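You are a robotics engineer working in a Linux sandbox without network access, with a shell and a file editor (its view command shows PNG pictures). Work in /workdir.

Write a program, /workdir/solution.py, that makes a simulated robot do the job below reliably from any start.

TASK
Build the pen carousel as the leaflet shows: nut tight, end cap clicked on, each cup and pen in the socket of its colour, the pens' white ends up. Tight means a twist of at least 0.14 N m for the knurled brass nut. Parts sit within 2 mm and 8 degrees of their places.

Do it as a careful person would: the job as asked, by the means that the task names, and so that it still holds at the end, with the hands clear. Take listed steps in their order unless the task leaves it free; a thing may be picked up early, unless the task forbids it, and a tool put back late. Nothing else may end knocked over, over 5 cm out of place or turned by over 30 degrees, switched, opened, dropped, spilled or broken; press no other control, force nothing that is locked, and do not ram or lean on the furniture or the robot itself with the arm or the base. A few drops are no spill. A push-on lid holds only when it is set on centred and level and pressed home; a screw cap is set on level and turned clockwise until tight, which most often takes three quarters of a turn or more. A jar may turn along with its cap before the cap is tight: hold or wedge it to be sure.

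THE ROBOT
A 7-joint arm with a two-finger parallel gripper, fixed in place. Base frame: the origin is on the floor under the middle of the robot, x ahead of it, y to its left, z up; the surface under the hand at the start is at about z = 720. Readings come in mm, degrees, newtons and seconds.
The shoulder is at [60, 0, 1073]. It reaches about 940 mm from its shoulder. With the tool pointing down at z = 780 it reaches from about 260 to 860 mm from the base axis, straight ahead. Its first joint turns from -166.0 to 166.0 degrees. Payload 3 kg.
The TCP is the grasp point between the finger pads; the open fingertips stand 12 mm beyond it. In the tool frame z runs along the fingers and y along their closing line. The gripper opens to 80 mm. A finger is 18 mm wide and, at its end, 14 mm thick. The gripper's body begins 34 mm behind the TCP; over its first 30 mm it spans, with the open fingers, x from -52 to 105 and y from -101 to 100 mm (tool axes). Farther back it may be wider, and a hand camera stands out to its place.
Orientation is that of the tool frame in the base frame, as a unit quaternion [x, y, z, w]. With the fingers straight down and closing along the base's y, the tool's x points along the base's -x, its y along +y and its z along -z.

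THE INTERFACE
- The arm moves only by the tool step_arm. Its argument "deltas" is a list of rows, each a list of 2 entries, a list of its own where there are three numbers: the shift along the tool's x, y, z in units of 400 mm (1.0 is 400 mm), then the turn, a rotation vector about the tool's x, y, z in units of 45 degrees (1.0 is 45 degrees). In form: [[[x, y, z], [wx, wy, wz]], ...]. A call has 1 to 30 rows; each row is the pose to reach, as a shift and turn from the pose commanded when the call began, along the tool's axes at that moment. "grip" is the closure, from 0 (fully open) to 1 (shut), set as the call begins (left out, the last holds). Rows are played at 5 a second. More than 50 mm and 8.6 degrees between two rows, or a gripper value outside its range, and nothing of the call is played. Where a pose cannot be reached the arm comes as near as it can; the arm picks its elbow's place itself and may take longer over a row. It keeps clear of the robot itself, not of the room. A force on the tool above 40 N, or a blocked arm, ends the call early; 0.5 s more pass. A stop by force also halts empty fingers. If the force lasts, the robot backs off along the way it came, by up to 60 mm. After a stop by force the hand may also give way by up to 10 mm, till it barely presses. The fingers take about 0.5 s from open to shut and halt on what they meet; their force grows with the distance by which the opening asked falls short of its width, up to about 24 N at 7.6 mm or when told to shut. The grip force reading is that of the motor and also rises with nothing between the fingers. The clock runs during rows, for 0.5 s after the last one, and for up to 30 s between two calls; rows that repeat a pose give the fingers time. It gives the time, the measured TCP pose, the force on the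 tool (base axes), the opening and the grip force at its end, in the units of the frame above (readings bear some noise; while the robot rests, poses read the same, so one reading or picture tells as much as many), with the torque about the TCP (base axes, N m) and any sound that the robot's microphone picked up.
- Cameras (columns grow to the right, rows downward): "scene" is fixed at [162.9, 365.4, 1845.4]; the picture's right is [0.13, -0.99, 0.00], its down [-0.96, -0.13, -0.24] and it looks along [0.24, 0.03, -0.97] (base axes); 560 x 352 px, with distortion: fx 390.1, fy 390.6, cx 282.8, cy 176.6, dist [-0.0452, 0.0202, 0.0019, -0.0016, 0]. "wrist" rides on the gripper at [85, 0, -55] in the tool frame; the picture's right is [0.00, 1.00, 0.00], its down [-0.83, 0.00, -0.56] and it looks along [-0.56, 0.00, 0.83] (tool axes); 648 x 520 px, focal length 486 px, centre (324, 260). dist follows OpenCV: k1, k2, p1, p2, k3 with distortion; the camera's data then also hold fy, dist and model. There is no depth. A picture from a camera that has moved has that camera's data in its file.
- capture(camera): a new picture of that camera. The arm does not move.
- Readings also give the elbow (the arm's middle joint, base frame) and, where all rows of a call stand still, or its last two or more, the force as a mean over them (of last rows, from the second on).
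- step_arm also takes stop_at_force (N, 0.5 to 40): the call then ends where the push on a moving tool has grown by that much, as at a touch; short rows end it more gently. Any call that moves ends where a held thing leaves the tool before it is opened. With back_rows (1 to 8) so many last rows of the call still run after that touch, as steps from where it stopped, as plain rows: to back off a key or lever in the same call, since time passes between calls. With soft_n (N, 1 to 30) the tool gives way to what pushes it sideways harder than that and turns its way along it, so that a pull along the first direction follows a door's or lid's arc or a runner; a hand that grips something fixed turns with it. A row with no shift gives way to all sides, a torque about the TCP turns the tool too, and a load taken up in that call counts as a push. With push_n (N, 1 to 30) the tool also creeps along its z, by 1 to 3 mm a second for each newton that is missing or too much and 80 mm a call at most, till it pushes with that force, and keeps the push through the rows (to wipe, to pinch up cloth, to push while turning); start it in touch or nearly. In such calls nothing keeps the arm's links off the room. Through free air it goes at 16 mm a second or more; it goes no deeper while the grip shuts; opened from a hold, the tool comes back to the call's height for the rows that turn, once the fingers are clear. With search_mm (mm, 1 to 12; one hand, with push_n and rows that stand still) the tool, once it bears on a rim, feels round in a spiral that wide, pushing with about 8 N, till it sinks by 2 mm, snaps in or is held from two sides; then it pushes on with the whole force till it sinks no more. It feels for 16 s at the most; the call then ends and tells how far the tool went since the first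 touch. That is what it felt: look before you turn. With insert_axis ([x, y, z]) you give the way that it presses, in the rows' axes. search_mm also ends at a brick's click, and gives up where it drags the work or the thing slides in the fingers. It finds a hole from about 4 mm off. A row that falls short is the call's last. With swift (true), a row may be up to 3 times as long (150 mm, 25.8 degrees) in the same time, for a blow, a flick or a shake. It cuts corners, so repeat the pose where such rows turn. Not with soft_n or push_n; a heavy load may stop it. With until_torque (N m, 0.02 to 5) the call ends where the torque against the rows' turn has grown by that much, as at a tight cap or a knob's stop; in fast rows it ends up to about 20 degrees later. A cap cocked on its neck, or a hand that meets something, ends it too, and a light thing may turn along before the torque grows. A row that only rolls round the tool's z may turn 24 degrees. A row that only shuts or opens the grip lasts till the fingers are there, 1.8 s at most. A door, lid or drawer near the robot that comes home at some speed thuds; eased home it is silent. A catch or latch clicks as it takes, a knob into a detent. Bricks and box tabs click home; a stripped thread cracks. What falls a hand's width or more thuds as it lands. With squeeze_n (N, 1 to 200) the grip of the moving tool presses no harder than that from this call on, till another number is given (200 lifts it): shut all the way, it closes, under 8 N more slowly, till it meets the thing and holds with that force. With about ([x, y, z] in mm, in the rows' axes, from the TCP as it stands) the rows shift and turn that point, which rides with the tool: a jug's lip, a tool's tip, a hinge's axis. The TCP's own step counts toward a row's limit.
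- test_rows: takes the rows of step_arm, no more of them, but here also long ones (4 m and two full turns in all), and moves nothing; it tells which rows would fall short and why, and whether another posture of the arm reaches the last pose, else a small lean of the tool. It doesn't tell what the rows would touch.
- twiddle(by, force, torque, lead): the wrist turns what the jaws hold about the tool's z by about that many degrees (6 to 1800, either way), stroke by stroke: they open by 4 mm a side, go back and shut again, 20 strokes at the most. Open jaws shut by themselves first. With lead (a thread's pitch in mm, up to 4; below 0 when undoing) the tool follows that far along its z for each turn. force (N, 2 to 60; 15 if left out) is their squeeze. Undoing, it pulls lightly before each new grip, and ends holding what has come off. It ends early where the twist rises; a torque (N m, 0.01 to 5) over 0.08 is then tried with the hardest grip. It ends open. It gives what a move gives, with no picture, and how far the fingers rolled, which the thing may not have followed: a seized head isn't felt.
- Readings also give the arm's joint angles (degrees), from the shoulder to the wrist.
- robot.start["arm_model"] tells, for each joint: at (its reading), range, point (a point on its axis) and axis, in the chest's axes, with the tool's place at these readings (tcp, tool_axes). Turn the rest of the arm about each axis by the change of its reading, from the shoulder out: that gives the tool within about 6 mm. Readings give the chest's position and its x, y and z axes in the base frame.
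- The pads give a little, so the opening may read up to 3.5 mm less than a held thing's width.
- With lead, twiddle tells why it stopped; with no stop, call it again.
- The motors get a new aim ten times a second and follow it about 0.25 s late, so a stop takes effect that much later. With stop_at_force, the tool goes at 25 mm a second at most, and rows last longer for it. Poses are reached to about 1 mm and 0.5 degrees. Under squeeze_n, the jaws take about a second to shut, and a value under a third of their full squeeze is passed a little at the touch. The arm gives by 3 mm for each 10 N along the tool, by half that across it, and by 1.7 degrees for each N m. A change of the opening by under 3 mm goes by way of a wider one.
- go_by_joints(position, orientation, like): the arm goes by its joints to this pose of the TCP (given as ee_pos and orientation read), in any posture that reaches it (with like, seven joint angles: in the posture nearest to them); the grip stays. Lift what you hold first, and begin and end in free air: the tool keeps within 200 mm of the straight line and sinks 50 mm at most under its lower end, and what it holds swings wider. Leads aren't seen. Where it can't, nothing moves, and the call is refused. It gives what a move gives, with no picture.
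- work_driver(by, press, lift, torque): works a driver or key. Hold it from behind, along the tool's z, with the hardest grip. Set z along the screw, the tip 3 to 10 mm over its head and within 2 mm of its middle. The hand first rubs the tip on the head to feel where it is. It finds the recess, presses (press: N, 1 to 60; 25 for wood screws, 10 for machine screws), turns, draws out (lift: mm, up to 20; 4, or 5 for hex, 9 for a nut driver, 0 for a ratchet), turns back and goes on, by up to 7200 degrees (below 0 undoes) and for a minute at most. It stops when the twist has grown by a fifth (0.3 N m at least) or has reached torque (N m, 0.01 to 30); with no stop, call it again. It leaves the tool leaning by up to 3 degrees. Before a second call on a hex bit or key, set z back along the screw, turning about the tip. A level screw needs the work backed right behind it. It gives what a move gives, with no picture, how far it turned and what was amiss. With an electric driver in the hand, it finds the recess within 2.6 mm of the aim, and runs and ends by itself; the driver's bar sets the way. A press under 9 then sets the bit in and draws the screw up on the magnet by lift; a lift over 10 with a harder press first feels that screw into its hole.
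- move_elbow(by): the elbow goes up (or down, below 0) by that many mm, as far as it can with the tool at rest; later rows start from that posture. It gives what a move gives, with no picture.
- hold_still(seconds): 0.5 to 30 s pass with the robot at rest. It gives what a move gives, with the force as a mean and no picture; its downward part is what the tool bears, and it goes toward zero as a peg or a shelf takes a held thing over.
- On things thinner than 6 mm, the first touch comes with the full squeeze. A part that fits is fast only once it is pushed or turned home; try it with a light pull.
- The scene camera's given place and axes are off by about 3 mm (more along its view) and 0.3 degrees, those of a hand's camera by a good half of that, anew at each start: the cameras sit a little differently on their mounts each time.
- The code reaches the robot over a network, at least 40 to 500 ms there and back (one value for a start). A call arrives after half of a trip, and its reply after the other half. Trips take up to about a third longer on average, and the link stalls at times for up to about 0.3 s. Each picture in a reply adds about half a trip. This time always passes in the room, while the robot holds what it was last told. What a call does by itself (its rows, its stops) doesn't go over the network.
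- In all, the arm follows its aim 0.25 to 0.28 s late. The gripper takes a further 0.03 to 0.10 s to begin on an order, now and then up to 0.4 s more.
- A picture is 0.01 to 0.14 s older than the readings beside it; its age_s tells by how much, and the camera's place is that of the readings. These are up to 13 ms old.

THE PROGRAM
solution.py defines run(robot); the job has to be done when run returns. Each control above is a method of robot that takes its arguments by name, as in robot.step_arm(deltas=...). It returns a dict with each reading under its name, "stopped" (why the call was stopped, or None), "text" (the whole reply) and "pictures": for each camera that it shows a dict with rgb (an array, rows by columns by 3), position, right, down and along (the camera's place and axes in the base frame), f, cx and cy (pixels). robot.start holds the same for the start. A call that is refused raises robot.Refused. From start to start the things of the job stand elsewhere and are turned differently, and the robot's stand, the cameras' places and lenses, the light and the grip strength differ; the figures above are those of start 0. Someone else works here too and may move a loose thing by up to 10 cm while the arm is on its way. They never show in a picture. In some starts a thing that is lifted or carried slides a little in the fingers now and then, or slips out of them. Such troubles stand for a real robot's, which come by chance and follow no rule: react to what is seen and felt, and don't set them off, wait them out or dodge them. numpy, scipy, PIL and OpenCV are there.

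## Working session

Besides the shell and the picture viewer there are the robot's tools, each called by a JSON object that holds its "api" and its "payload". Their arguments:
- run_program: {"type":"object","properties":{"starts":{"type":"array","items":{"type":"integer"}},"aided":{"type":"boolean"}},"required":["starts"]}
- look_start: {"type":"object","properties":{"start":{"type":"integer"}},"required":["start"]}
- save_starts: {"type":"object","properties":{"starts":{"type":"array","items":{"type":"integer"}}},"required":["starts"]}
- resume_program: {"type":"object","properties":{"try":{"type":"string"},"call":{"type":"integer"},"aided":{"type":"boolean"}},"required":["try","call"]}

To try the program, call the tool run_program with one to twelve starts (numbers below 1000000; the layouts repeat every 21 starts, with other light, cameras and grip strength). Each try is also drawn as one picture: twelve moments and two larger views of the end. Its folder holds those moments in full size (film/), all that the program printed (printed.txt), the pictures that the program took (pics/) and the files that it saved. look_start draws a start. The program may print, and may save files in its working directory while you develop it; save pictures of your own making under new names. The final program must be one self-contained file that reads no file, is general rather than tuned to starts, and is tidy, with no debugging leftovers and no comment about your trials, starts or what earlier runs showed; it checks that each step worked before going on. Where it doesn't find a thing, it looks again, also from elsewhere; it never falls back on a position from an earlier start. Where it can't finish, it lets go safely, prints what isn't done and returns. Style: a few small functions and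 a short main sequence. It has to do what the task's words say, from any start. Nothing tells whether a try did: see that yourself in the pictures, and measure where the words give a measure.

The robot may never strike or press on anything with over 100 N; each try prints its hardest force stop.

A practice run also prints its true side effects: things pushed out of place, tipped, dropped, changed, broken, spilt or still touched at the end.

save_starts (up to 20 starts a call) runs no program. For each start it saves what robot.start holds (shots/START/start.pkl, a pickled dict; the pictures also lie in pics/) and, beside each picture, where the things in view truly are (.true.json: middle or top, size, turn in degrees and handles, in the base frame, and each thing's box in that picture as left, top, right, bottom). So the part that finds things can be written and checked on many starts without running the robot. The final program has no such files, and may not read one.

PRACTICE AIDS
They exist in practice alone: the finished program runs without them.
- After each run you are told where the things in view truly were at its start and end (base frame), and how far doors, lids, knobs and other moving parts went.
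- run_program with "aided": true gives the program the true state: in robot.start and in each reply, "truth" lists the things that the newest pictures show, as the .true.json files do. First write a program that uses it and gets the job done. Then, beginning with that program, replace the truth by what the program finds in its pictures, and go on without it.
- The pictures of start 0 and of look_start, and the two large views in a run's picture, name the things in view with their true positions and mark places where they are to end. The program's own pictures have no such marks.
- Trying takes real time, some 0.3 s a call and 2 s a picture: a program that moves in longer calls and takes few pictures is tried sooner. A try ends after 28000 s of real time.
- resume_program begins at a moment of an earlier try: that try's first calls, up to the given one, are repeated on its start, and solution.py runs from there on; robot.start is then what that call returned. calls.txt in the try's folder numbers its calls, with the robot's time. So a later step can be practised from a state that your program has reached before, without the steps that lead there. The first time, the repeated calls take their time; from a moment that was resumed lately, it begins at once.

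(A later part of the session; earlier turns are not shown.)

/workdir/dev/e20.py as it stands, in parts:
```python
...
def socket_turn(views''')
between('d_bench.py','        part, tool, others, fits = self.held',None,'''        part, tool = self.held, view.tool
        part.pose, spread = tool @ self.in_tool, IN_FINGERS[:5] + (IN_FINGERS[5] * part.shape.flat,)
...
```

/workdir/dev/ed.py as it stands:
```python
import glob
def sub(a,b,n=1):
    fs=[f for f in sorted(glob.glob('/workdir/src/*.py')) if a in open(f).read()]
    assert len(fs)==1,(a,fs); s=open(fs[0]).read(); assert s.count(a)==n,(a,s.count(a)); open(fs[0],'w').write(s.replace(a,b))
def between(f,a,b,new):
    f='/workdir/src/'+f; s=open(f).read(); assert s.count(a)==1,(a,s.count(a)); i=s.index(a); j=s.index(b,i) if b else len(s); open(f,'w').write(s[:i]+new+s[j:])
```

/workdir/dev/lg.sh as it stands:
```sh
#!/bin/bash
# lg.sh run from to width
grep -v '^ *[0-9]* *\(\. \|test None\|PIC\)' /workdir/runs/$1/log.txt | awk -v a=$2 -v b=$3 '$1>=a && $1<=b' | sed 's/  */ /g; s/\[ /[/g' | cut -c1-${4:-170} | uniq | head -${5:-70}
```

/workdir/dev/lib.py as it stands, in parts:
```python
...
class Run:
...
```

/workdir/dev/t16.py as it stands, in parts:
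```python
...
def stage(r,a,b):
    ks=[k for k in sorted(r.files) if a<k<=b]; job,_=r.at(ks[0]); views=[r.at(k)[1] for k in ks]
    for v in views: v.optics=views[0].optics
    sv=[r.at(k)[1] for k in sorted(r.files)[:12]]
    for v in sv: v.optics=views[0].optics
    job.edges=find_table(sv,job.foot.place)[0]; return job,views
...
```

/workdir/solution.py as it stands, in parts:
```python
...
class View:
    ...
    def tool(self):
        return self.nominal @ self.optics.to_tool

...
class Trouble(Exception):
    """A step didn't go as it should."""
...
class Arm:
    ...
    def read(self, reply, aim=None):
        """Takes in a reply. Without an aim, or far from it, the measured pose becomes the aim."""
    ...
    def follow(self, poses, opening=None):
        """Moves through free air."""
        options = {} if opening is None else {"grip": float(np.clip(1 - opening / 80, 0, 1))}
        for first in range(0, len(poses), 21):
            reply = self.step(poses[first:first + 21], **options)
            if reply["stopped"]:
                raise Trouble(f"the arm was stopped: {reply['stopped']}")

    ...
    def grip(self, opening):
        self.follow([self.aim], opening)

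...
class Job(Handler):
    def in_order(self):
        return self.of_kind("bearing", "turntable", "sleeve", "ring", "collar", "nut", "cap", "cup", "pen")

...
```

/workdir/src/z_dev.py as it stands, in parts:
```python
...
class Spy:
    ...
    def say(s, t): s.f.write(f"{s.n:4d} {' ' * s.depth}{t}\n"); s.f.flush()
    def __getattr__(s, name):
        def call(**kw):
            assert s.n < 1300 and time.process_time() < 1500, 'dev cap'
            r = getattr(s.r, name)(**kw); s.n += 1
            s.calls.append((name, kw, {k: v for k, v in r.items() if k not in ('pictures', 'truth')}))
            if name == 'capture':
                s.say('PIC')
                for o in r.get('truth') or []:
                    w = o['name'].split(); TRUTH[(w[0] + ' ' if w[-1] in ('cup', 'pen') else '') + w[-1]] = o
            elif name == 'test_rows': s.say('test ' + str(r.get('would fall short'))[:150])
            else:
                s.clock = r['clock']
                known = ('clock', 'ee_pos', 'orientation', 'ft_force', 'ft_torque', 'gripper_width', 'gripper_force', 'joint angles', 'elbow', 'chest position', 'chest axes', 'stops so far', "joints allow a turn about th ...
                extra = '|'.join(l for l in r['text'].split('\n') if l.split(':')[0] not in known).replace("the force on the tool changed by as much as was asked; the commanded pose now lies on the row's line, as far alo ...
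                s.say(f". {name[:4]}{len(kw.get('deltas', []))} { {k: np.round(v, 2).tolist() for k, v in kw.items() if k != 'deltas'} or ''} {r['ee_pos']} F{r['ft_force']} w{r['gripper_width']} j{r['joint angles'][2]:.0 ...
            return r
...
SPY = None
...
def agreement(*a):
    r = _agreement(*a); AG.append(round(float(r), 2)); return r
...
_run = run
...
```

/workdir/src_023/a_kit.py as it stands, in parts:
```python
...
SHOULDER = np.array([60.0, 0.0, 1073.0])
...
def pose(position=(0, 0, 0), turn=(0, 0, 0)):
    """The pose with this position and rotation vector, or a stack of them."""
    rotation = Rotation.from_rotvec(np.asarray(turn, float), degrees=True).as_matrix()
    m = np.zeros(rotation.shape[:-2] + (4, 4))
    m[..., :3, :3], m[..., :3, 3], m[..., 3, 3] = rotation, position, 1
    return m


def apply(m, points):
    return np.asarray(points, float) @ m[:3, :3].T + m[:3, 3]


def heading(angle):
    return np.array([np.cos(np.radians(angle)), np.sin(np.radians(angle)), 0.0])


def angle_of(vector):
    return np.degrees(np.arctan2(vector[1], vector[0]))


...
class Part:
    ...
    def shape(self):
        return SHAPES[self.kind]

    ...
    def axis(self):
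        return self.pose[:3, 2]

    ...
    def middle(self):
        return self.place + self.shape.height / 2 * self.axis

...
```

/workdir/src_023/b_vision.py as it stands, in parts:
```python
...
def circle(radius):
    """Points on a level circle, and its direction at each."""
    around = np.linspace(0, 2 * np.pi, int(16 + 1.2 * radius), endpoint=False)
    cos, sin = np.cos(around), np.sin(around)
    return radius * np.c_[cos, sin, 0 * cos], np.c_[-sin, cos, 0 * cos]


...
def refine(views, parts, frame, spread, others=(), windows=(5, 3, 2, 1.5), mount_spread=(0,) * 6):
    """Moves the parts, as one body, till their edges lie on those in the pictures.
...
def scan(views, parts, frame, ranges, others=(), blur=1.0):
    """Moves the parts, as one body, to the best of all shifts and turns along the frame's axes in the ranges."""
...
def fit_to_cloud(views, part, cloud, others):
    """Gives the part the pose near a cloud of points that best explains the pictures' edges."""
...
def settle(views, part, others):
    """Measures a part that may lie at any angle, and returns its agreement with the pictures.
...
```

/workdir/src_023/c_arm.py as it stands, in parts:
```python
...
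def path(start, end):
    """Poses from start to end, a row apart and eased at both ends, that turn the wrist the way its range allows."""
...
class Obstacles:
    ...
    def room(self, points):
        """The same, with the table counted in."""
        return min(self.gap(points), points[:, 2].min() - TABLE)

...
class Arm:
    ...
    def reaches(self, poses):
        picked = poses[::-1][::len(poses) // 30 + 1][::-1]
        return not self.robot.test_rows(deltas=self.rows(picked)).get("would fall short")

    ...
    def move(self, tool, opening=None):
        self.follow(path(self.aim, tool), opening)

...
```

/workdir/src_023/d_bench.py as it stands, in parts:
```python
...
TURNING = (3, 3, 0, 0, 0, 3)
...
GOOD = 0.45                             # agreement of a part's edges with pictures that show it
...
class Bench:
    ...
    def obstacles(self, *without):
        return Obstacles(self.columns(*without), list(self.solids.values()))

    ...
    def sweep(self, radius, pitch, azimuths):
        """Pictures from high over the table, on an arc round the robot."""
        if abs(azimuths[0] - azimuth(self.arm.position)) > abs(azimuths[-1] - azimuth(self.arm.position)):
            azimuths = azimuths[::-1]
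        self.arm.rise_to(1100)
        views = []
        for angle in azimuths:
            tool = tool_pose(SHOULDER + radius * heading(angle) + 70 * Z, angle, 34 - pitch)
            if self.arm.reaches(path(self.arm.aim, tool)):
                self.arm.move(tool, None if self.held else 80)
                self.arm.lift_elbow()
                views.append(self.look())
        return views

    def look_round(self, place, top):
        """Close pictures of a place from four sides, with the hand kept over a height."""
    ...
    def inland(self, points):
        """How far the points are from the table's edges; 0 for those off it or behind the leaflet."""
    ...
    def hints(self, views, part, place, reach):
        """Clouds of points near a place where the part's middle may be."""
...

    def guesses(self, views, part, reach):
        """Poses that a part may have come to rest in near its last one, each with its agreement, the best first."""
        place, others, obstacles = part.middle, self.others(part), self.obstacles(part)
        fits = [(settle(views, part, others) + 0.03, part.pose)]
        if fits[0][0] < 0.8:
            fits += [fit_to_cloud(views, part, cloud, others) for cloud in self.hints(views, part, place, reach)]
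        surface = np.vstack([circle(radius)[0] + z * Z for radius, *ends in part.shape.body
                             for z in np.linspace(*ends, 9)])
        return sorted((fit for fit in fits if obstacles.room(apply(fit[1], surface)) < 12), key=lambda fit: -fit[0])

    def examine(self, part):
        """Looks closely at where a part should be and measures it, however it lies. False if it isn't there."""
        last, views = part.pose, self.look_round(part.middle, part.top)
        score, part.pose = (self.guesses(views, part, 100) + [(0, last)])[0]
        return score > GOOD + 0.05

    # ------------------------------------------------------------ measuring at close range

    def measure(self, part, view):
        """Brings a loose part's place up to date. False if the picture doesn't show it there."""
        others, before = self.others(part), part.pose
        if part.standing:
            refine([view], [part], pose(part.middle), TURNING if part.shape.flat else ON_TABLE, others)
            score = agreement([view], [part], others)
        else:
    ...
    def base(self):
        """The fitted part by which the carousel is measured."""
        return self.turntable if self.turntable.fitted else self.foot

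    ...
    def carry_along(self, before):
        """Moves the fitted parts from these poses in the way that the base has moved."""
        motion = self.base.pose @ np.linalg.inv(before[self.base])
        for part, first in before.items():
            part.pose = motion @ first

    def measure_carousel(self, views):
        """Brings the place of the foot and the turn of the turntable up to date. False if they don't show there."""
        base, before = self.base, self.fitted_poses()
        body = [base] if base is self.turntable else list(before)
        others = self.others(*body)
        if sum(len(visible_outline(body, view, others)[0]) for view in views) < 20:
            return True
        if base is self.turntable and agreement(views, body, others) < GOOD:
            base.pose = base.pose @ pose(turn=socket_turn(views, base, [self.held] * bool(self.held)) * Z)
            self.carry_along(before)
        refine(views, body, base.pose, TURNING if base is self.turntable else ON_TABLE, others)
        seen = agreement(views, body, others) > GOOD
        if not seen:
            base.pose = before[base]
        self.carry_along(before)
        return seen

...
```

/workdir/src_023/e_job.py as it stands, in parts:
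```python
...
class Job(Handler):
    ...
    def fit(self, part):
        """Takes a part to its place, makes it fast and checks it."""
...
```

View /workdir/runs/023_start60/film.png

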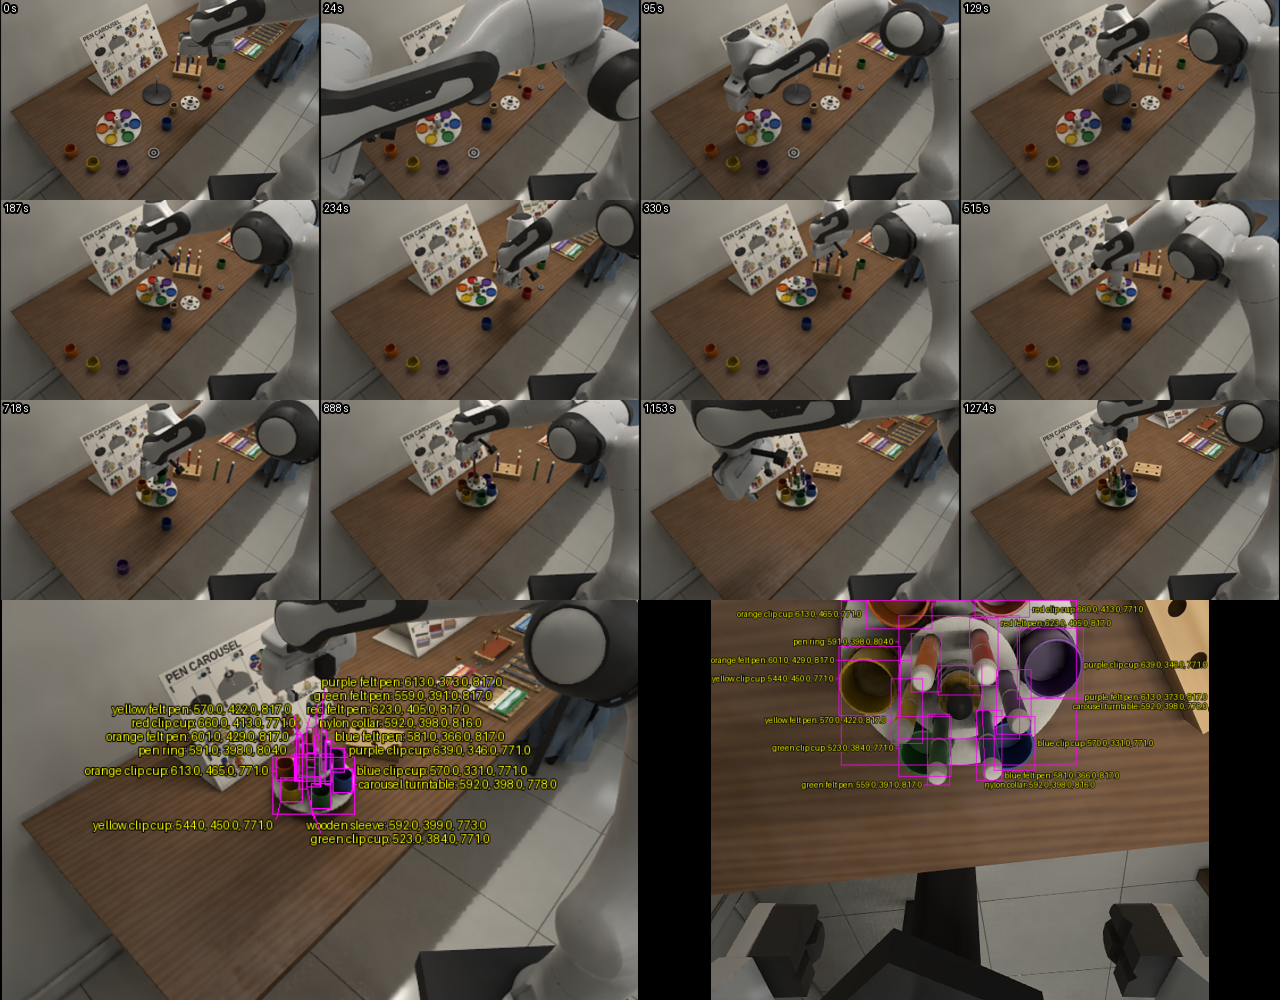

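```bash
cd /workdir/dev; export OMP_NUM_THREADS=1; grep -a "measure_carousel\|> fit\|< enter" ../runs/023_start60/log.txt | awk '$1>440 && $1<660' | sed 's/  */ /g; s/measure_carousel = True turntable//; s/\[ /[/' | cut -c1-70 | paste - - | head -40; bash lg.sh 023_start24 262 345 200 30
```

```text
 442 < enter = True 	 445 < [591.4 397.2 744. ]16.0/0.2 [0.88, 0.89]
 445 > fit red pen[758.9 227.2 728. ]0.0/0.0 t=861	 460 < [591.5 397.2 744. ]16.0/0.2 [0.9, 0.9]
 464 < [591.3 397.1 744. ]16.0/0.2 [0.93, 0.92]	 468 < enter = True 
 471 < [591.7 396.9 744. ]14.6/0.2 [0.67, 0.89]	 471 > fit orange pen[699.4 191.9 728. ]0.0/0.0 t=900
 485 < [592.1 396.9 744. ]14.9/0.2 [0.93, 0.94]	 487 < [591.3 397. 744. ]14.6/0.2 [0.93, 0.93]
 491 < enter = True 	 494 < [591.6 397.2 744. ]15.7/0.2 [0.81, 0.95]
 494 > fit yellow pen[745.4 178.9 728. ]0.0/0.0 t=936	 508 < [591.4 397.1 744. ]15.8/0.2 [0.85, 0.85]
 512 < [591.3 397.2 744. ]15.7/0.2 [0.81, 0.81]	 514 < [591.3 397.3 744. ]15.7/0.2 [0.82, 0.82]
 518 < enter = True 	 521 < [591.3 397.2 744. ]15.6/0.2 [0.83, 0.83]
 521 > fit green pen[682.2 98.6 720. ]30.0/0.0 t=977	 535 < [591.5 397.3 744. ]15.6/0.2 [0.88, 0.88]
 539 < [591.5 397.2 744. ]15.6/0.2 [0.9, 0.9]	 543 < enter = True 
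 546 < [591.4 397.2 744. ]15.8/0.2 [0.89, 0.89]	 546 > fit blue pen[664.2 31.7 720. ]15.0/0.0 t=1016
 560 < [591.2 397.1 744. ]15.7/0.2 [0.94, 0.94]	 564 < [591. 397.2 744. ]15.7/0.2 [0.94, 0.95]
 568 < enter = True 	 571 < [591.3 397.2 744. ]15.7/0.2 [0.95, 0.95]
 571 > fit purple pen[726.2 288.3 728. ]0.0/0.0 t=1056	 585 < [591.4 397.3 744. ]15.7/0.2 [0.87, 0.87]
 588 < [591.4 396.9 744. ]15.7/0.2 [0.81, 0.81]	 592 < enter = True 
 595 < [591.2 396.7 744. ]15.5/0.2 [0.52, 0.54]	 608 < [591.3 397.1 744. ]15.3/0.2 [0.62, 0.62]
 608 < [591.3 397. 744. ]15.3/0.2 [0.62, 0.62]	 608 < [591.3 397.1 744. ]15.2/0.2 [0.62, 0.62]
 624 > fit orange cup[611.7 463.6 750. ]97.6/0.0 t=1145	 655 < [591.2 397.1 744. ]12.3/0.2 [0.62, 0.88]
 655 > fit orange cup[612.4 463.8 750. ]122.6/0.4 t=1194	
 262 < take orange cup[147.7 759.6 720. ]0.0/0.0 = None 
 262 < pick orange cup[147.7 759.6 720. ]0.0/0.0 = None 
 262 > insert t=533
 263 < first_in_reach = [469. 582. 790.]roll192tilt-0.1 clear [3.3] 
 263 < best_way = [150.00,0] 
 264 ! insert Trouble('it slipped out of the fingers')
 264 ! fit Trouble('it slipped out of the fingers')
 264 > recover orange cup[147.7 759.6 720. ]0.0/0.0 t=536
 265 > search orange cup[147.9 759. 871.7]104.5/0.1 t=537
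 278 < identify = [orange cup] [0.93, 0.85, 0.87]
 278 < revise_moved orange cup[147.9 759. 871.7]104.5/0.1 = False 
 298 ! search Trouble("the arm was stopped: stopped in row 6: the arm was blocked (arm near the robot's body); the commanded pose is now the measured one")
 298 ! recover Trouble("the arm was stopped: stopped in row 6: the arm was blocked (arm near the robot's body); the commanded pose is now the measured one")
 298 > recover orange cup[147.9 759. 871.7]104.5/0.1 t=570
 298 > search orange cup[147.9 759. 871.7]104.5/0.1 t=570
 310 < identify = [orange cup] [-0.08, 0.46, 0.5, 0.36, 0.47, 0.28, 0.26, 0.24, 0.22, 0.93, 0.82, 0.87]
 310 < revise_moved orange cup[147.9 759. 871.7]104.5/0.1 = False 
 332 < identify = [orange cup] [-0.08, 0.93, 0.87, 0.82, 0.87, 0.76, 0.74, 0.61, 0.71, 0.71, 0.7]
 332 < revise_moved orange cup[147.9 759. 871.7]104.5/0.1 = False 
 332 > examine orange cup[142.4 804.1 742. ]98.1/90.0 t=598
```

```bash
cd /workdir/dev; export OMP_NUM_THREADS=1; python - <<'E'
from ed import *
between('d_bench.py','    def guesses(self, views, part, reach):','    # ------------------------------------------------------------ measuring at close','''    def guesses(self, views, part, reach):
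        """Poses that a part may have come to near its last one, each with its agreement, the best first."""
        place, others = part.middle, self.others(part)
        fits = [(settle(views, part, others) + 0.03, part.pose)]
        if fits[0][0] < 0.8:
            fits += [fit_to_cloud(views, part, cloud, others) for cloud in self.hints(views, part, place, reach)]
        return sorted(fits, key=lambda fit: -fit[0])

    def is_supported(self, part):
        surface = [circle(radius)[0] + z * Z for radius, *ends in part.shape.body for z in np.linspace(*ends, 9)]
        return self.obstacles(part).room(apply(part.pose, np.vstack(surface))) < 12

    def examine(self, part):
        """Looks closely at where a part should be and measures it, however it lies. False if it isn't there."""
        last = part.pose
        for score, part.pose in self.guesses(self.look_round(part.middle, part.top), part, 100):
            if score > GOOD + 0.05 and self.is_supported(part):
                return True
        part.pose = last
        return False

''')
sub('''            if self.arm.reaches(path(self.arm.aim, tool)):
                self.arm.move(tool, None''','''            over_table = self.inland(SHOULDER + np.outer((450, 600, 750), heading(angle))).any()
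            if over_table and self.arm.reaches(path(self.arm.aim, tool)):
                self.arm.move(tool, None''')
sub('''            self.carry_along(before)
        refine(views, body, base.pose, TURNING if''','''            self.carry_along(before)
        if base is self.turntable and agreement(views, body, others) < 0.75:
            scan(views, body, base.pose, (0, 0, 0, 0, 0, np.arange(-8, 8.1, 0.5)), others)
            self.carry_along(before)
        refine(views, body, base.pose, TURNING if''')
E
cat > t36.py <<'E'
from t16 import *
r=Run('023_start24'); job,views=stage(r,265,278); part=[p for p in job.parts if p.name=='orange cup'][0]
for s,part.pose in job.guesses(views,part,200): print('    %.2f'%s,part.middle.round(1),part.axis.round(2),job.is_supported(part))
print([(a,job.inland(SHOULDER + np.outer((450, 600, 750), heading(a))).any()) for a in range(-60,140,10)])
r=Run('023_start60')
for a,b in ((594,595),(595,608),(580,585),(470,471)):
    job,views=stage(r,a,b); print(job.measure_carousel(views),job.base.place.round(1),angle_of(job.base.pose[:,0]).round(1),agreement(views,[job.base],job.others(job.base)))
E
python t36.py; bash lg.sh 023_start24 332 420 150 50
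```

```text
    0.50 [110.8 745.  848. ] [ 0.11 -0.54  0.83] False
    0.28 [150.3 719.5 879.2] [ 0.05  0.54 -0.84] False
    -0.06 [152.  755.1 889.5] [-0.09 -0.02  1.  ] False
[(-60, np.False_), (-50, np.False_), (-40, np.False_), (-30, np.False_), (-20, np.False_), (-10, np.True_), (0, np.True_), (10, np.True_), (20, np.True_), (30, np.True_), (40, np.True_), (50, np.True_), (60, np.True_), (70, np.True_), (80, np.True_), (90, np.True_), (100, np.True_), (110, np.False_), (120, np.False_), (130, np.False_)]
True [591.3 396.9 744. ] 12.4 0.8317579294154163
True [591.3 397.  744. ] 12.3 0.8844827192842122
True [591.4 397.3 744. ] 15.7 0.8746055223962423
True [591.7 396.9 744. ] 14.6 0.9144744668465707
 332 < identify = [orange cup] [-0.08, 0.93, 0.87, 0.82, 0.87, 0.76, 0.74, 0.61, 0.71, 0.71, 0.7]
 332 < revise_moved orange cup[147.9 759. 871.7]104.5/0.1 = False 
 332 > examine orange cup[142.4 804.1 742. ]98.1/90.0 t=598
 347 < examine orange cup[142.2 804.5 742. ]97.9/90.0 = True [-0.01, 0.81, 0.84, 0.84, 0.84, 0.79]
 347 < search orange cup[142.2 804.5 742. ]97.9/90.0 = [,,] 
 347 > find_carousel t=630
 352 < measure_carousel = True turntable[478.1 512.5 744. ]37.3/0.3 [0.92, 0.92]
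 352 < find_carousel = None 
 352 < recover orange cup[142.2 804.5 742. ]97.9/90.0 = None 
 352 > fit orange cup[142.2 804.5 742. ]97.9/90.0 t=640
 352 > pick orange cup[142.2 804.5 742. ]97.9/90.0 t=640
 353 < first_in_reach = [141.7 807.8 742. ]roll14tilt-15.0 clear [37.0] 
 356 < measure orange cup[141.6 804.8 742. ]97.6/90.0 = True [0.81, 0.81]
 356 < locate orange cup[141.6 804.8 742. ]97.6/90.0 = True 
 358 < measure orange cup[142. 805.3 742. ]97.5/90.0 = True [0.83, 0.83]
 362 < take orange cup[142. 805.3 742. ]97.5/90.0 = None 
 362 < pick orange cup[142. 805.3 742. ]97.5/90.0 = None 
 362 > put_down t=655
 364 < measure_held = True in_tool [1.2 0.32 0.05] axis [-55.2 0. ] [0.84, 0.8]
 364 < first_in_reach = None clear [] 
 365 < first_in_reach = [184.8 679. 742.4]roll121tilt-15.6 clear [37.0] 
 371 < lower_to = True 
 373 < put_down = None 
 373 > pick orange cup[186. 679.2 742. ]-159.0/90.0 t=672
 374 < first_in_reach = [148.6 664.8 742. ]roll119tilt50.0 clear [8.4] 
 377 < measure orange cup[188.6 681.2 742. ]-159.8/90.0 = True [0.39, 0.79]
 377 < locate orange cup[188.6 681.2 742. ]-159.8/90.0 = True 
 379 < measure orange cup[188.3 680.9 742. ]-159.9/90.0 = True [0.76, 0.76]
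 383 < take orange cup[188.3 680.9 742. ]-159.9/90.0 = None 
 383 < pick orange cup[188.3 680.9 742. ]-159.9/90.0 = None 
 383 > put_down t=686
 385 < measure_held = True in_tool [25.38 0.03 31.37] axis [-35.7 0.3] [0.85, 0.85]
 386 < first_in_reach = [166. 671.8 760.4]roll114tilt-38.6 clear [10.5] 
 392 < lower_to = True 
 394 < put_down = None 
 394 > pick orange cup[166.4 671.6 720. ]-165.0/0.0 t=701
 395 < first_in_reach = [166.4 671.6 760. ]roll16tilt-0.0 clear [34.7] 
 398 < measure orange cup[165.4 671.7 720. ]0.0/0.0 = True [0.92]
 398 < locate orange cup[165.4 671.7 720. ]0.0/0.0 = True 
 400 < measure orange cup[166. 671.2 720. ]0.0/0.0 = True [0.84]
 404 < take orange cup[166. 671.2 720. ]0.0/0.0 = None 
 404 < pick orange cup[166. 671.2 720. ]0.0/0.0 = None 
 404 > insert t=715
 405 < first_in_reach = [469.3 582.1 789.3]roll72tilt0.2 clear [5.7] 
 405 < best_way = [30.00,0] 
 408 < measure_held = True in_tool [-0.58 0.18 39.2 ] axis [1.5 0.1] [0.8, 0.8]
 408 < measure_carousel = True turntable[478.6 513. 744. ]37.4/0.3 [0.91, 0.93]
 411 < measure_held = True in_tool [-0.2 0.28 38.89] axis [1.6 0.2] [0.76, 0.79]
 411 < measure_carousel = True turntable[478.6 513. 744. ]37.4/0.3 
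 414 < enter = True 
```

```bash
cd /workdir; cat > dev/r6.py <<'E'
def dropper(job, plan):
    arm, insert, move = job.arm, job.insert, job.arm.move
    def dropping_insert():
        if job.held.name not in plan: return insert()
        share = plan.pop(job.held.name)
        def dropping_move(tool, opening=None):
            level = np.hypot(*(tool[:2, 3] - arm.aim[:2, 3])) > 5
            if not level and share >= 0: return move(tool, opening)
            poses = path(arm.aim, tool); k = int(round(abs(share) * (len(poses) - 1)))
            SPY.say(f"DROP {job.held.name} {share:.2f} at {poses[k][:3, 3].round(0)}")
            if k: arm.follow(poses[:k + 1])
            rest = poses[k + 1:k + 4] or [arm.aim]
            arm.move = move
            arm.follow(rest + [rest[-1]] * 2, job.held.shape.width + 3); arm.grip(0)
            raise Trouble("it slipped out of the fingers (dev)")
        arm.move = dropping_move
        try: return insert()
        finally: arm.move = move
    job.insert = dropping_insert

def dev_run(robot):
    rng = np.random.default_rng(int(np.asarray(robot.start["pictures"]["wrist"]["rgb"]).sum()) % 100000)
    init = Job.__init__
    def new_init(job, arm):
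        init(job, arm)
        names = [p.name for p in job.in_order()]; w = np.array([WEIGHT[p.kind] for p in job.in_order()], float)
        plan = {str(n): (-rng.uniform(0.5, 1) if rng.random() < 0.4 else rng.random()) for n in rng.choice(names, COUNT, False, w / w.sum())}
        dropper(job, plan)
    Job.__init__ = new_init
    _run(robot)
WEIGHT = dict(bearing=3, turntable=3, sleeve=3, ring=3, collar=1, nut=1, cap=1, cup=1.5, pen=0.3); COUNT = 5
E
sed -i "s/s.n < 1300 and time.process_time() < 1500/s.n < 1700 and time.process_time() < 1200/" src/z_dev.py; cat src/[a-y]_*.py src/z_dev.py dev/r6.py > solution.py; python -c "exec(open('solution.py').read())"
```

```text
(no output)
```

{"api": "run_program", "payload": {"starts": [0,1,3,5,7,10,15,19], "aided": true}}

```text
start 0: the program ran to its end; ended at 1521 s after 876 calls; force stops 0; side effects: none; picture: runs/024_start0/film.png
truly, at the start (base frame, mm): carousel foot middle [414.0, 559.0, 784.0], turned -44.0 degrees; sealed bearing middle [257.0, 467.0, 725.0], turned 38.0 degrees; carousel turntable middle [272.0, 718.0, 754.0], turned -25.0 degrees; wooden sleeve middle [508.0, 337.0, 743.0], turned 123.0 degrees; pen ring middle [378.0, 369.0, 728.0], turned -91.0 degrees; nylon collar middle [753.0, 334.0, 724.0], turned -29.0 degrees; red clip cup middle [446.0, 248.0, 741.0], turned -127.0 degrees; red felt pen middle [643.0, 384.0, 795.0], turned -34.0 degrees; orange clip cup middle [100.0, 645.0, 741.0], turned 124.0 degrees; orange felt pen middle [575.0, 369.0, 795.0], turned -34.0 degrees; yellow clip cup middle [102.0, 798.0, 741.0], turned -165.0 degrees; yellow felt pen middle [615.0, 342.0, 795.0], turned -34.0 degrees; green clip cup middle [673.0, 175.0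, 741.0], turned -146.0 degrees; green felt pen middle [671.0, 425.0, 795.0], turned -34.0 degrees; blue clip cup middle [180.0, 554.0, 741.0], turned 29.0 degrees; blue felt pen middle [603.0, 411.0, 795.0], turned -34.0 degrees
truly, at the end (base frame, mm): carousel turntable middle [496.0, 562.0, 778.0], turned -47.0 degrees; pen ring middle [496.0, 562.0, 804.0], turned -106.0 degrees; nylon collar middle [497.0, 562.0, 816.0], turned -1.0 degrees; red clip cup middle [445.0, 514.0, 771.0], turned -106.0 degrees; red felt pen middle [471.0, 539.0, 817.0], turned -13.0 degrees; orange clip cup middle [512.0, 493.0, 771.0], turned 152.0 degrees; orange felt pen middle [503.0, 530.0, 817.0], turned -80.0 degrees; yellow clip cup middle [563.0, 542.0, 771.0], turned -85.0 degrees; yellow felt pen middle [527.0, 552.0, 817.0], turned -58.0 degrees; green clip cup middle [547.0, 610.0, 771.0], turned -110.0 degrees; green felt pen middle [520.0, 584.0, 817.0], turned -43.0 degrees; blue clip cup middle [480.0, 630.0, 771.0], turned -176.0 degrees; blue felt pen middle [489.0, 594.0, 817.0], turned 39.0 degrees; purple clip cup middle [429.0, 582.0, 771.0], turned 111.0 degrees; purple felt pen middle [464.0, 572.0, 817.0], turned -21.0 degrees; knurled brass nut middle [496.0, 562.0, 829.0], turned 104.0 degrees
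bearing: it slipped out of the fingers (dev)
turntable: it slipped out of the fingers (dev)
sleeve: it slipped out of the fingers (dev)
orange cup: it slipped out of the fingers (dev)
blue cup: it slipped out of the fingers (dev)
The carousel is built.
calls 876 clock 1520.6 cpu 199

start 1: the program ran to its end; ended at 1305 s after 776 calls; force stops 0; side effects: none; picture: runs/024_start1/film.png
truly, at the start (base frame, mm): carousel foot middle [439.0, 506.0, 784.0], turned -43.0 degrees; sealed bearing middle [385.0, 382.0, 725.0], turned -50.0 degrees; carousel turntable middle [244.0, 611.0, 754.0], turned -30.0 degrees; wooden sleeve middle [435.0, 187.0, 743.0], turned -31.0 degrees; pen ring middle [546.0, 415.0, 728.0], turned 138.0 degrees; nylon collar middle [676.0, 255.0, 724.0], turned -42.0 degrees; red clip cup middle [499.0, 253.0, 741.0], turned -106.0 degrees; red felt pen middle [621.0, 297.0, 795.0], turned -47.0 degrees; orange clip cup middle [146.0, 454.0, 741.0], turned 153.0 degrees; orange felt pen middle [552.0, 297.0, 795.0], turned -47.0 degrees; yellow clip cup middle [189.0, 815.0, 741.0], turned -131.0 degrees; yellow felt pen middle [585.0, 262.0, 795.0], turned -47.0 degrees; green clip cup middle [523.0, 169.0, 741.0], turned 147.0 degrees; green felt pen middle [657.0, 331.0, 795.0], turned -47.0 degrees; blue clip cup middle [291.0, 352.0, 741.0], turned -68.0 degrees; blue felt pen middle [588.0, 331.0, 795.0], turned -47.0 degrees
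truly, at the end (base frame, mm): carousel turntable middle [439.0, 506.0, 778.0], turned -53.0 degrees; pen ring middle [439.0, 506.0, 804.0], turned -171.0 degrees; nylon collar middle [439.0, 506.0, 816.0], turned -23.0 degrees; red clip cup middle [383.0, 464.0, 771.0], turned -120.0 degrees; red felt pen middle [413.0, 486.0, 817.0], turned -47.0 degrees; orange clip cup middle [447.0, 437.0, 771.0], turned -162.0 degrees; orange felt pen middle [443.0, 473.0, 817.0], turned 5.0 degrees; yellow clip cup middle [503.0, 479.0, 771.0], turned -55.0 degrees; yellow felt pen middle [469.0, 493.0, 817.0], turned -77.0 degrees; green clip cup middle [494.0, 548.0, 771.0], turned -4.0 degrees; green felt pen middle [465.0, 526.0, 817.0], turned -47.0 degrees; blue clip cup middle [430.0, 576.0, 771.0], turned 104.0 degrees; blue felt pen middle [434.0, 538.0, 817.0], turned 27.0 degrees; purple clip cup middle [375.0, 533.0, 771.0], turned -2.0 degrees; purple felt pen middle [409.0, 518.0, 817.0], turned -32.0 degrees; knurled brass nut middle [439.0, 506.0, 829.0], turned -41.0 degrees
sleeve: row 1 steps farther than a row can; nothing moved
red cup: it slipped out of the fingers (dev)
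orange cup: it slipped out of the fingers (dev)
yellow cup: it slipped out of the fingers
purple cup: it slipped out of the fingers (dev)
The carousel is built.
calls 775 clock 1305.3 cpu 157

start 3: the program ran to its end; ended at 1485 s after 902 calls; force stops 0; side effects: none; picture: runs/024_start3/film.png
truly, at the start (base frame, mm): carousel foot middle [478.0, 512.0, 784.0], turned -139.0 degrees; sealed bearing middle [424.0, 238.0, 725.0], turned -106.0 degrees; carousel turntable middle [286.0, 655.0, 754.0], turned 146.0 degrees; wooden sleeve middle [587.0, 457.0, 743.0], turned 145.0 degrees; pen ring middle [360.0, 360.0, 728.0], turned -72.0 degrees; nylon collar middle [493.0, 191.0, 724.0], turned 125.0 degrees; red clip cup middle [563.0, 129.0, 741.0], turned -143.0 degrees; red felt pen middle [546.0, 301.0, 795.0], turned -53.0 degrees; orange clip cup middle [147.0, 759.0, 741.0], turned 114.0 degrees; orange felt pen middle [477.0, 309.0, 795.0], turned -53.0 degrees; yellow clip cup middle [27.0, 666.0, 741.0], turned 35.0 degrees; yellow felt pen middle [506.0, 271.0, 795.0], turned -53.0 degrees; green clip cup middle [714.0, 315.0, 741.0], turned -49.0 degrees; green felt pen middle [585.0, 332.0, 795.0], turned -53.0 degrees; blue clip cup middle [162.0, 456.0, 741.0], turned -62.0 degrees; blue felt pen middle [517.0, 339.0, 795.0], turned -53.0 degrees
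truly, at the end (base frame, mm): carousel turntable middle [477.0, 512.0, 778.0], turned 122.0 degrees; pen ring middle [477.0, 512.0, 804.0], turned -57.0 degrees; nylon collar middle [478.0, 512.0, 816.0], turned 143.0 degrees; red clip cup middle [536.0, 549.0, 771.0], turned -118.0 degrees; red felt pen middle [505.0, 530.0, 818.0], turned -50.0 degrees; orange clip cup middle [475.0, 582.0, 771.0], turned -101.0 degrees; orange felt pen middle [476.0, 545.0, 817.0], turned 2.0 degrees; yellow clip cup middle [415.0, 544.0, 771.0], turned -74.0 degrees; yellow felt pen middle [448.0, 527.0, 817.0], turned -88.0 degrees; green clip cup middle [418.0, 475.0, 771.0], turned -73.0 degrees; green felt pen middle [449.0, 494.0, 817.0], turned -50.0 degrees; blue clip cup middle [480.0, 442.0, 771.0], turned -96.0 degrees; blue felt pen middle [479.0, 480.0, 817.0], turned 18.0 degrees; purple clip cup middle [539.0, 480.0, 771.0], turned -156.0 degrees; purple felt pen middle [507.0, 497.0, 817.0], turned -42.0 degrees; knurled brass nut middle [478.0, 512.0, 829.0], turned -90.0 degrees
bearing: it slipped out of the fingers (dev)
bearing: it slipped out of the fingers
turntable: it slipped out of the fingers (dev)
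sleeve: it slipped out of the fingers (dev)
sleeve: something is in the fingers' way
green cup: it slipped out of the fingers (dev)
purple cup: it slipped out of the fingers (dev)
The carousel is built.
calls 902 clock 1484.7 cpu 195

start 5: the program ran to its end; ended at 1544 s after 960 calls; force stops 0; side effects: none; picture: runs/024_start5/film.png
truly, at the start (base frame, mm): carousel foot middle [560.0, 511.0, 784.0], turned -20.0 degrees; sealed bearing middle [385.0, 481.0, 725.0], turned 142.0 degrees; carousel turntable middle [337.0, 710.0, 754.0], turned -31.0 degrees; wooden sleeve middle [395.0, 377.0, 743.0], turned -160.0 degrees; pen ring middle [777.0, 239.0, 728.0], turned 142.0 degrees; nylon collar middle [627.0, 83.0, 724.0], turned 95.0 degrees; red clip cup middle [686.0, 155.0, 741.0], turned 98.0 degrees; red felt pen middle [718.0, 324.0, 795.0], turned -49.0 degrees; orange clip cup middle [197.0, 577.0, 741.0], turned -36.0 degrees; orange felt pen middle [649.0, 327.0, 795.0], turned -49.0 degrees; yellow clip cup middle [290.0, 468.0, 741.0], turned 44.0 degrees; yellow felt pen middle [681.0, 291.0, 795.0], turned -49.0 degrees; green clip cup middle [518.0, 328.0, 741.0], turned -178.0 degrees; green felt pen middle [756.0, 357.0, 795.0], turned -49.0 degrees; blue clip cup middle [586.0, 275.0, 741.0], turned -63.0 degrees; blue felt pen middle [687.0, 360.0, 795.0], turned -49.0 degrees
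truly, at the end (base frame, mm): carousel turntable middle [559.0, 511.0, 778.0], turned -52.0 degrees; pen ring middle [559.0, 511.0, 804.0], turned -172.0 degrees; nylon collar middle [560.0, 511.0, 816.0], turned 132.0 degrees; red clip cup middle [504.0, 468.0, 771.0], turned 127.0 degrees; red felt pen middle [533.0, 490.0, 817.0], turned -49.0 degrees; orange clip cup middle [569.0, 442.0, 771.0], turned -5.0 degrees; orange felt pen middle [563.0, 477.0, 817.0], turned 78.0 degrees; yellow clip cup middle [624.0, 484.0, 771.0], turned 150.0 degrees; yellow felt pen middle [590.0, 498.0, 817.0], turned -64.0 degrees; green clip cup middle [615.0, 553.0, 771.0], turned 18.0 degrees; green felt pen middle [585.0, 530.0, 817.0], turned 27.0 degrees; blue clip cup middle [550.0, 580.0, 771.0], turned 110.0 degrees; blue felt pen middle [554.0, 543.0, 817.0], turned 26.0 degrees; purple clip cup middle [494.0, 537.0, 771.0], turned 117.0 degrees; purple felt pen middle [529.0, 523.0, 817.0], turned -61.0 degrees; knurled brass nut middle [560.0, 511.0, 829.0], turned -174.0 degrees
red cup: it slipped out of the fingers (dev)
yellow cup: it slipped out of the fingers (dev)
green cup: it slipped out of the fingers (dev)
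blue cup: it slipped out of the fingers (dev)
purple pen: it slipped out of the fingers (dev)
The carousel is built.
calls 960 clock 1543.7 cpu 141

start 7: the program ran to its end; ended at 2326 s after 1362 calls; force stops 0; side effects: none; picture: runs/024_start7/film.png
truly, at the start (base frame, mm): carousel foot middle [413.0, 392.0, 784.0], turned -27.0 degrees; sealed bearing middle [21.0, 546.0, 725.0], turned -1.0 degrees; carousel turntable middle [250.0, 558.0, 754.0], turned -36.0 degrees; wooden sleeve middle [367.0, 164.0, 743.0], turned 119.0 degrees; pen ring middle [268.0, 307.0, 728.0], turned -151.0 degrees; nylon collar middle [457.0, 111.0, 724.0], turned -160.0 degrees; red clip cup middle [469.0, 190.0, 741.0], turned 24.0 degrees; red felt pen middle [582.0, 273.0, 795.0], turned -39.0 degrees; orange clip cup middle [37.0, 656.0, 741.0], turned 141.0 degrees; orange felt pen middle [513.0, 264.0, 795.0], turned -39.0 degrees; yellow clip cup middle [126.0, 695.0, 741.0], turned -144.0 degrees; yellow felt pen middle [550.0, 234.0, 795.0], turned -39.0 degrees; green clip cup middle [728.0, 265.0, 741.0], turned 110.0 degrees; green felt pen middle [613.0, 312.0, 795.0], turned -39.0 degrees; blue clip cup middle [185.0, 382.0, 741.0], turned 40.0 degrees; blue felt pen middle [545.0, 303.0, 795.0], turned -39.0 degrees
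truly, at the end (base frame, mm): carousel turntable middle [413.0, 392.0, 778.0], turned -60.0 degrees; pen ring middle [412.0, 392.0, 804.0], turned 180.0 degrees; nylon collar middle [413.0, 392.0, 816.0], turned -130.0 degrees; red clip cup middle [753.0, -53.0, 742.0], turned -34.0 degrees; red felt pen middle [383.0, 375.0, 817.0], turned -17.0 degrees; orange clip cup middle [412.0, 322.0, 771.0], turned 89.0 degrees; orange felt pen middle [412.0, 359.0, 817.0], turned 66.0 degrees; yellow clip cup middle [473.0, 357.0, 771.0], turned 125.0 degrees; yellow felt pen middle [440.0, 375.0, 817.0], turned -69.0 degrees; green clip cup middle [473.0, 426.0, 771.0], turned -56.0 degrees; green felt pen middle [441.0, 408.0, 817.0], turned 13.0 degrees; blue clip cup middle [414.0, 462.0, 771.0], turned -171.0 degrees; blue felt pen middle [413.0, 424.0, 817.0], turned 28.0 degrees; purple clip cup middle [352.0, 428.0, 771.0], turned 75.0 degrees; purple felt pen middle [384.0, 408.0, 817.0], turned -32.0 degrees; knurled brass nut middle [413.0, 392.0, 829.0], turned -9.0 degrees
bearing: it slipped out of the fingers (dev)
turntable: it slipped out of the fingers (dev)
sleeve: it slipped out of the fingers (dev)
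red cup: it slipped out of the fingers (dev)
red cup: something is in the fingers' way
red cup: something is in the fingers' way
red cup: something is in the fingers' way
red cup: something is in the fingers' way
red cup: something is in the fingers' way
red cup: something is in the fingers' way
red cup: something is in the fingers' way
yellow cup: it slipped out of the fingers (dev)
red cup: something is in the fingers' way
red cup: something is in the fingers' way
red cup: something is in the fingers' way
red cup: something is in the fingers' way
red cup: something is in the fingers' way
red cup: something is in the fingers' way
red cup: something is in the fingers' way
red cup: something is in the fingers' way
Not fitted: red cup
calls 1362 clock 2325.6 cpu 345

start 10: the program ran to its end; ended at 1348 s after 796 calls; force stops 0; side effects: none; picture: runs/024_start10/film.png
truly, at the start (base frame, mm): carousel foot middle [493.0, 414.0, 784.0], turned -47.0 degrees; sealed bearing middle [141.0, 499.0, 725.0], turned 177.0 degrees; carousel turntable middle [346.0, 566.0, 754.0], turned -37.0 degrees; wooden sleeve middle [339.0, 322.0, 743.0], turned 99.0 degrees; pen ring middle [452.0, 209.0, 728.0], turned 113.0 degrees; nylon collar middle [605.0, 380.0, 724.0], turned 130.0 degrees; red clip cup middle [559.0, 94.0, 741.0], turned 97.0 degrees; red felt pen middle [723.0, 272.0, 795.0], turned -38.0 degrees; orange clip cup middle [208.0, 436.0, 741.0], turned 177.0 degrees; orange felt pen middle [654.0, 262.0, 795.0], turned -38.0 degrees; yellow clip cup middle [69.0, 597.0, 741.0], turned 76.0 degrees; yellow felt pen middle [692.0, 232.0, 795.0], turned -38.0 degrees; green clip cup middle [782.0, 157.0, 741.0], turned -128.0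 degrees; green felt pen middle [754.0, 311.0, 795.0], turned -38.0 degrees; blue clip cup middle [284.0, 378.0, 741.0], turned -20.0 degrees; blue felt pen middle [685.0, 301.0, 795.0], turned -38.0 degrees
truly, at the end (base frame, mm): carousel turntable middle [492.0, 414.0, 778.0], turned -61.0 degrees; pen ring middle [492.0, 414.0, 804.0], turned 119.0 degrees; nylon collar middle [492.0, 414.0, 816.0], turned 119.0 degrees; red clip cup middle [432.0, 380.0, 771.0], turned 127.0 degrees; red felt pen middle [463.0, 397.0, 817.0], turned -16.0 degrees; orange clip cup middle [492.0, 344.0, 771.0], turned -152.0 degrees; orange felt pen middle [491.0, 380.0, 817.0], turned 74.0 degrees; yellow clip cup middle [552.0, 378.0, 771.0], turned 174.0 degrees; yellow felt pen middle [520.0, 397.0, 817.0], turned -61.0 degrees; green clip cup middle [553.0, 448.0, 771.0], turned 32.0 degrees; green felt pen middle [520.0, 429.0, 817.0], turned 7.0 degrees; blue clip cup middle [493.0, 484.0, 771.0], turned 16.0 degrees; blue felt pen middle [493.0, 447.0, 817.0], turned 37.0 degrees; purple clip cup middle [431.0, 450.0, 771.0], turned 106.0 degrees; purple felt pen middle [464.0, 431.0, 817.0], turned -23.0 degrees; knurled brass nut middle [493.0, 414.0, 829.0], turned 177.0 degrees
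turntable: it slipped out of the fingers (dev)
sleeve: it isn't where it was
sleeve: it slipped out of the fingers (dev)
nut: it slipped out of the fingers (dev)
yellow cup: it slipped out of the fingers (dev)
purple cup: it slipped out of the fingers (dev)
The carousel is built.
calls 796 clock 1347.8 cpu 147

start 15: the program ran to its end; ended at 1330 s after 804 calls; force stops 0; side effects: none; picture: runs/024_start15/film.png
truly, at the start (base frame, mm): carousel foot middle [512.0, 559.0, 784.0], turned -51.0 degrees; sealed bearing middle [184.0, 499.0, 725.0], turned 177.0 degrees; carousel turntable middle [362.0, 713.0, 754.0], turned -30.0 degrees; wooden sleeve middle [625.0, 515.0, 743.0], turned -49.0 degrees; pen ring middle [484.0, 295.0, 728.0], turned -31.0 degrees; nylon collar middle [380.0, 395.0, 724.0], turned 177.0 degrees; red clip cup middle [732.0, 235.0, 741.0], turned -11.0 degrees; red felt pen middle [631.0, 345.0, 795.0], turned -72.0 degrees; orange clip cup middle [205.0, 629.0, 741.0], turned -24.0 degrees; orange felt pen middle [568.0, 375.0, 795.0], turned -72.0 degrees; yellow clip cup middle [149.0, 749.0, 741.0], turned -138.0 degrees; yellow felt pen middle [583.0, 329.0, 795.0], turned -72.0 degrees; green clip cup middle [636.0, 168.0, 741.0], turned 117.0 degrees; green felt pen middle [678.0, 360.0, 795.0], turned -72.0 degrees; blue clip cup middle [281.0, 562.0, 741.0], turned -52.0 degrees; blue felt pen middle [616.0, 390.0, 795.0], turned -72.0 degrees
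truly, at the end (base frame, mm): carousel turntable middle [512.0, 559.0, 778.0], turned -44.0 degrees; pen ring middle [511.0, 559.0, 804.0], turned -43.0 degrees; nylon collar middle [512.0, 558.0, 816.0], turned 177.0 degrees; red clip cup middle [463.0, 509.0, 771.0], turned -3.0 degrees; red felt pen middle [488.0, 535.0, 817.0], turned -51.0 degrees; orange clip cup middle [530.0, 492.0, 771.0], turned 14.0 degrees; orange felt pen middle [520.0, 528.0, 817.0], turned 12.0 degrees; yellow clip cup middle [579.0, 542.0, 771.0], turned -52.0 degrees; yellow felt pen middle [544.0, 551.0, 817.0], turned -101.0 degrees; green clip cup middle [560.0, 609.0, 771.0], turned -26.0 degrees; green felt pen middle [534.0, 582.0, 817.0], turned -51.0 degrees; blue clip cup middle [492.0, 627.0, 771.0], turned 177.0 degrees; blue felt pen middle [502.0, 591.0, 817.0], turned 11.0 degrees; purple clip cup middle [444.0, 576.0, 771.0], turned -6.0 degrees; purple felt pen middle [479.0, 567.0, 817.0], turned -50.0 degrees; knurled brass nut middle [512.0, 559.0, 829.0], turned -74.0 degrees
ring: it slipped out of the fingers (dev)
collar: it slipped out of the fingers (dev)
red cup: it slipped out of the fingers (dev)
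yellow cup: it slipped out of the fingers
blue cup: it slipped out of the fingers (dev)
purple cup: it slipped out of the fingers (dev)
The carousel is built.
calls 804 clock 1330.3 cpu 132

start 19: the program ran to its end; ended at 1592 s after 787 calls; force stops 0; side effects: none; picture: runs/024_start19/film.png
truly, at the start (base frame, mm): carousel foot middle [505.0, 428.0, 784.0], turned -42.0 degrees; sealed bearing middle [284.0, 275.0, 725.0], turned 168.0 degrees; carousel turntable middle [335.0, 556.0, 754.0], turned -33.0 degrees; wooden sleeve middle [632.0, 388.0, 743.0], turned 72.0 degrees; pen ring middle [474.0, 189.0, 728.0], turned -171.0 degrees; nylon collar middle [689.0, 426.0, 724.0], turned 112.0 degrees; red clip cup middle [538.0, 74.0, 741.0], turned 158.0 degrees; red felt pen middle [660.0, 253.0, 795.0], turned -50.0 degrees; orange clip cup middle [132.0, 494.0, 741.0], turned 118.0 degrees; orange felt pen middle [591.0, 258.0, 795.0], turned -50.0 degrees; yellow clip cup middle [143.0, 666.0, 741.0], turned -151.0 degrees; yellow felt pen middle [622.0, 221.0, 795.0], turned -50.0 degrees; green clip cup middle [603.0, 127.0, 741.0], turned 151.0 degrees; green felt pen middle [699.0, 285.0, 795.0], turned -50.0 degrees; blue clip cup middle [387.0, 364.0, 741.0], turned -118.0 degrees; blue felt pen middle [629.0, 290.0, 795.0], turned -50.0 degrees
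truly, at the end (base frame, mm): carousel turntable middle [505.0, 427.0, 778.0], turned -73.0 degrees; pen ring middle [505.0, 427.0, 804.0], turned -133.0 degrees; nylon collar middle [505.0, 427.0, 816.0], turned 123.0 degrees; red clip cup middle [438.0, 408.0, 771.0], turned 174.0 degrees; red felt pen middle [473.0, 418.0, 817.0], turned -71.0 degrees; orange clip cup middle [489.0, 359.0, 771.0], turned 121.0 degrees; orange felt pen middle [497.0, 396.0, 817.0], turned -11.0 degrees; yellow clip cup middle [555.0, 379.0, 771.0], turned -89.0 degrees; yellow felt pen middle [528.0, 404.0, 817.0], turned -93.0 degrees; green clip cup middle [572.0, 448.0, 771.0], turned -13.0 degrees; green felt pen middle [537.0, 437.0, 817.0], turned -71.0 degrees; blue clip cup middle [521.0, 495.0, 771.0], turned -23.0 degrees; blue felt pen middle [512.0, 460.0, 817.0], turned 19.0 degrees; purple clip cup middle [454.0, 476.0, 771.0], turned 103.0 degrees; purple felt pen middle [480.0, 450.0, 817.0], turned -68.0 degrees; knurled brass nut middle [506.0, 427.0, 829.0], turned -166.0 degrees
bearing: it slipped out of the fingers (dev)
turntable: it slipped out of the fingers (dev)
orange cup: it slipped out of the fingers (dev)
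blue cup: it slipped out of the fingers (dev)
purple pen: it slipped out of the fingers (dev)
The carousel is built.
calls 787 clock 1592.0 cpu 146
```

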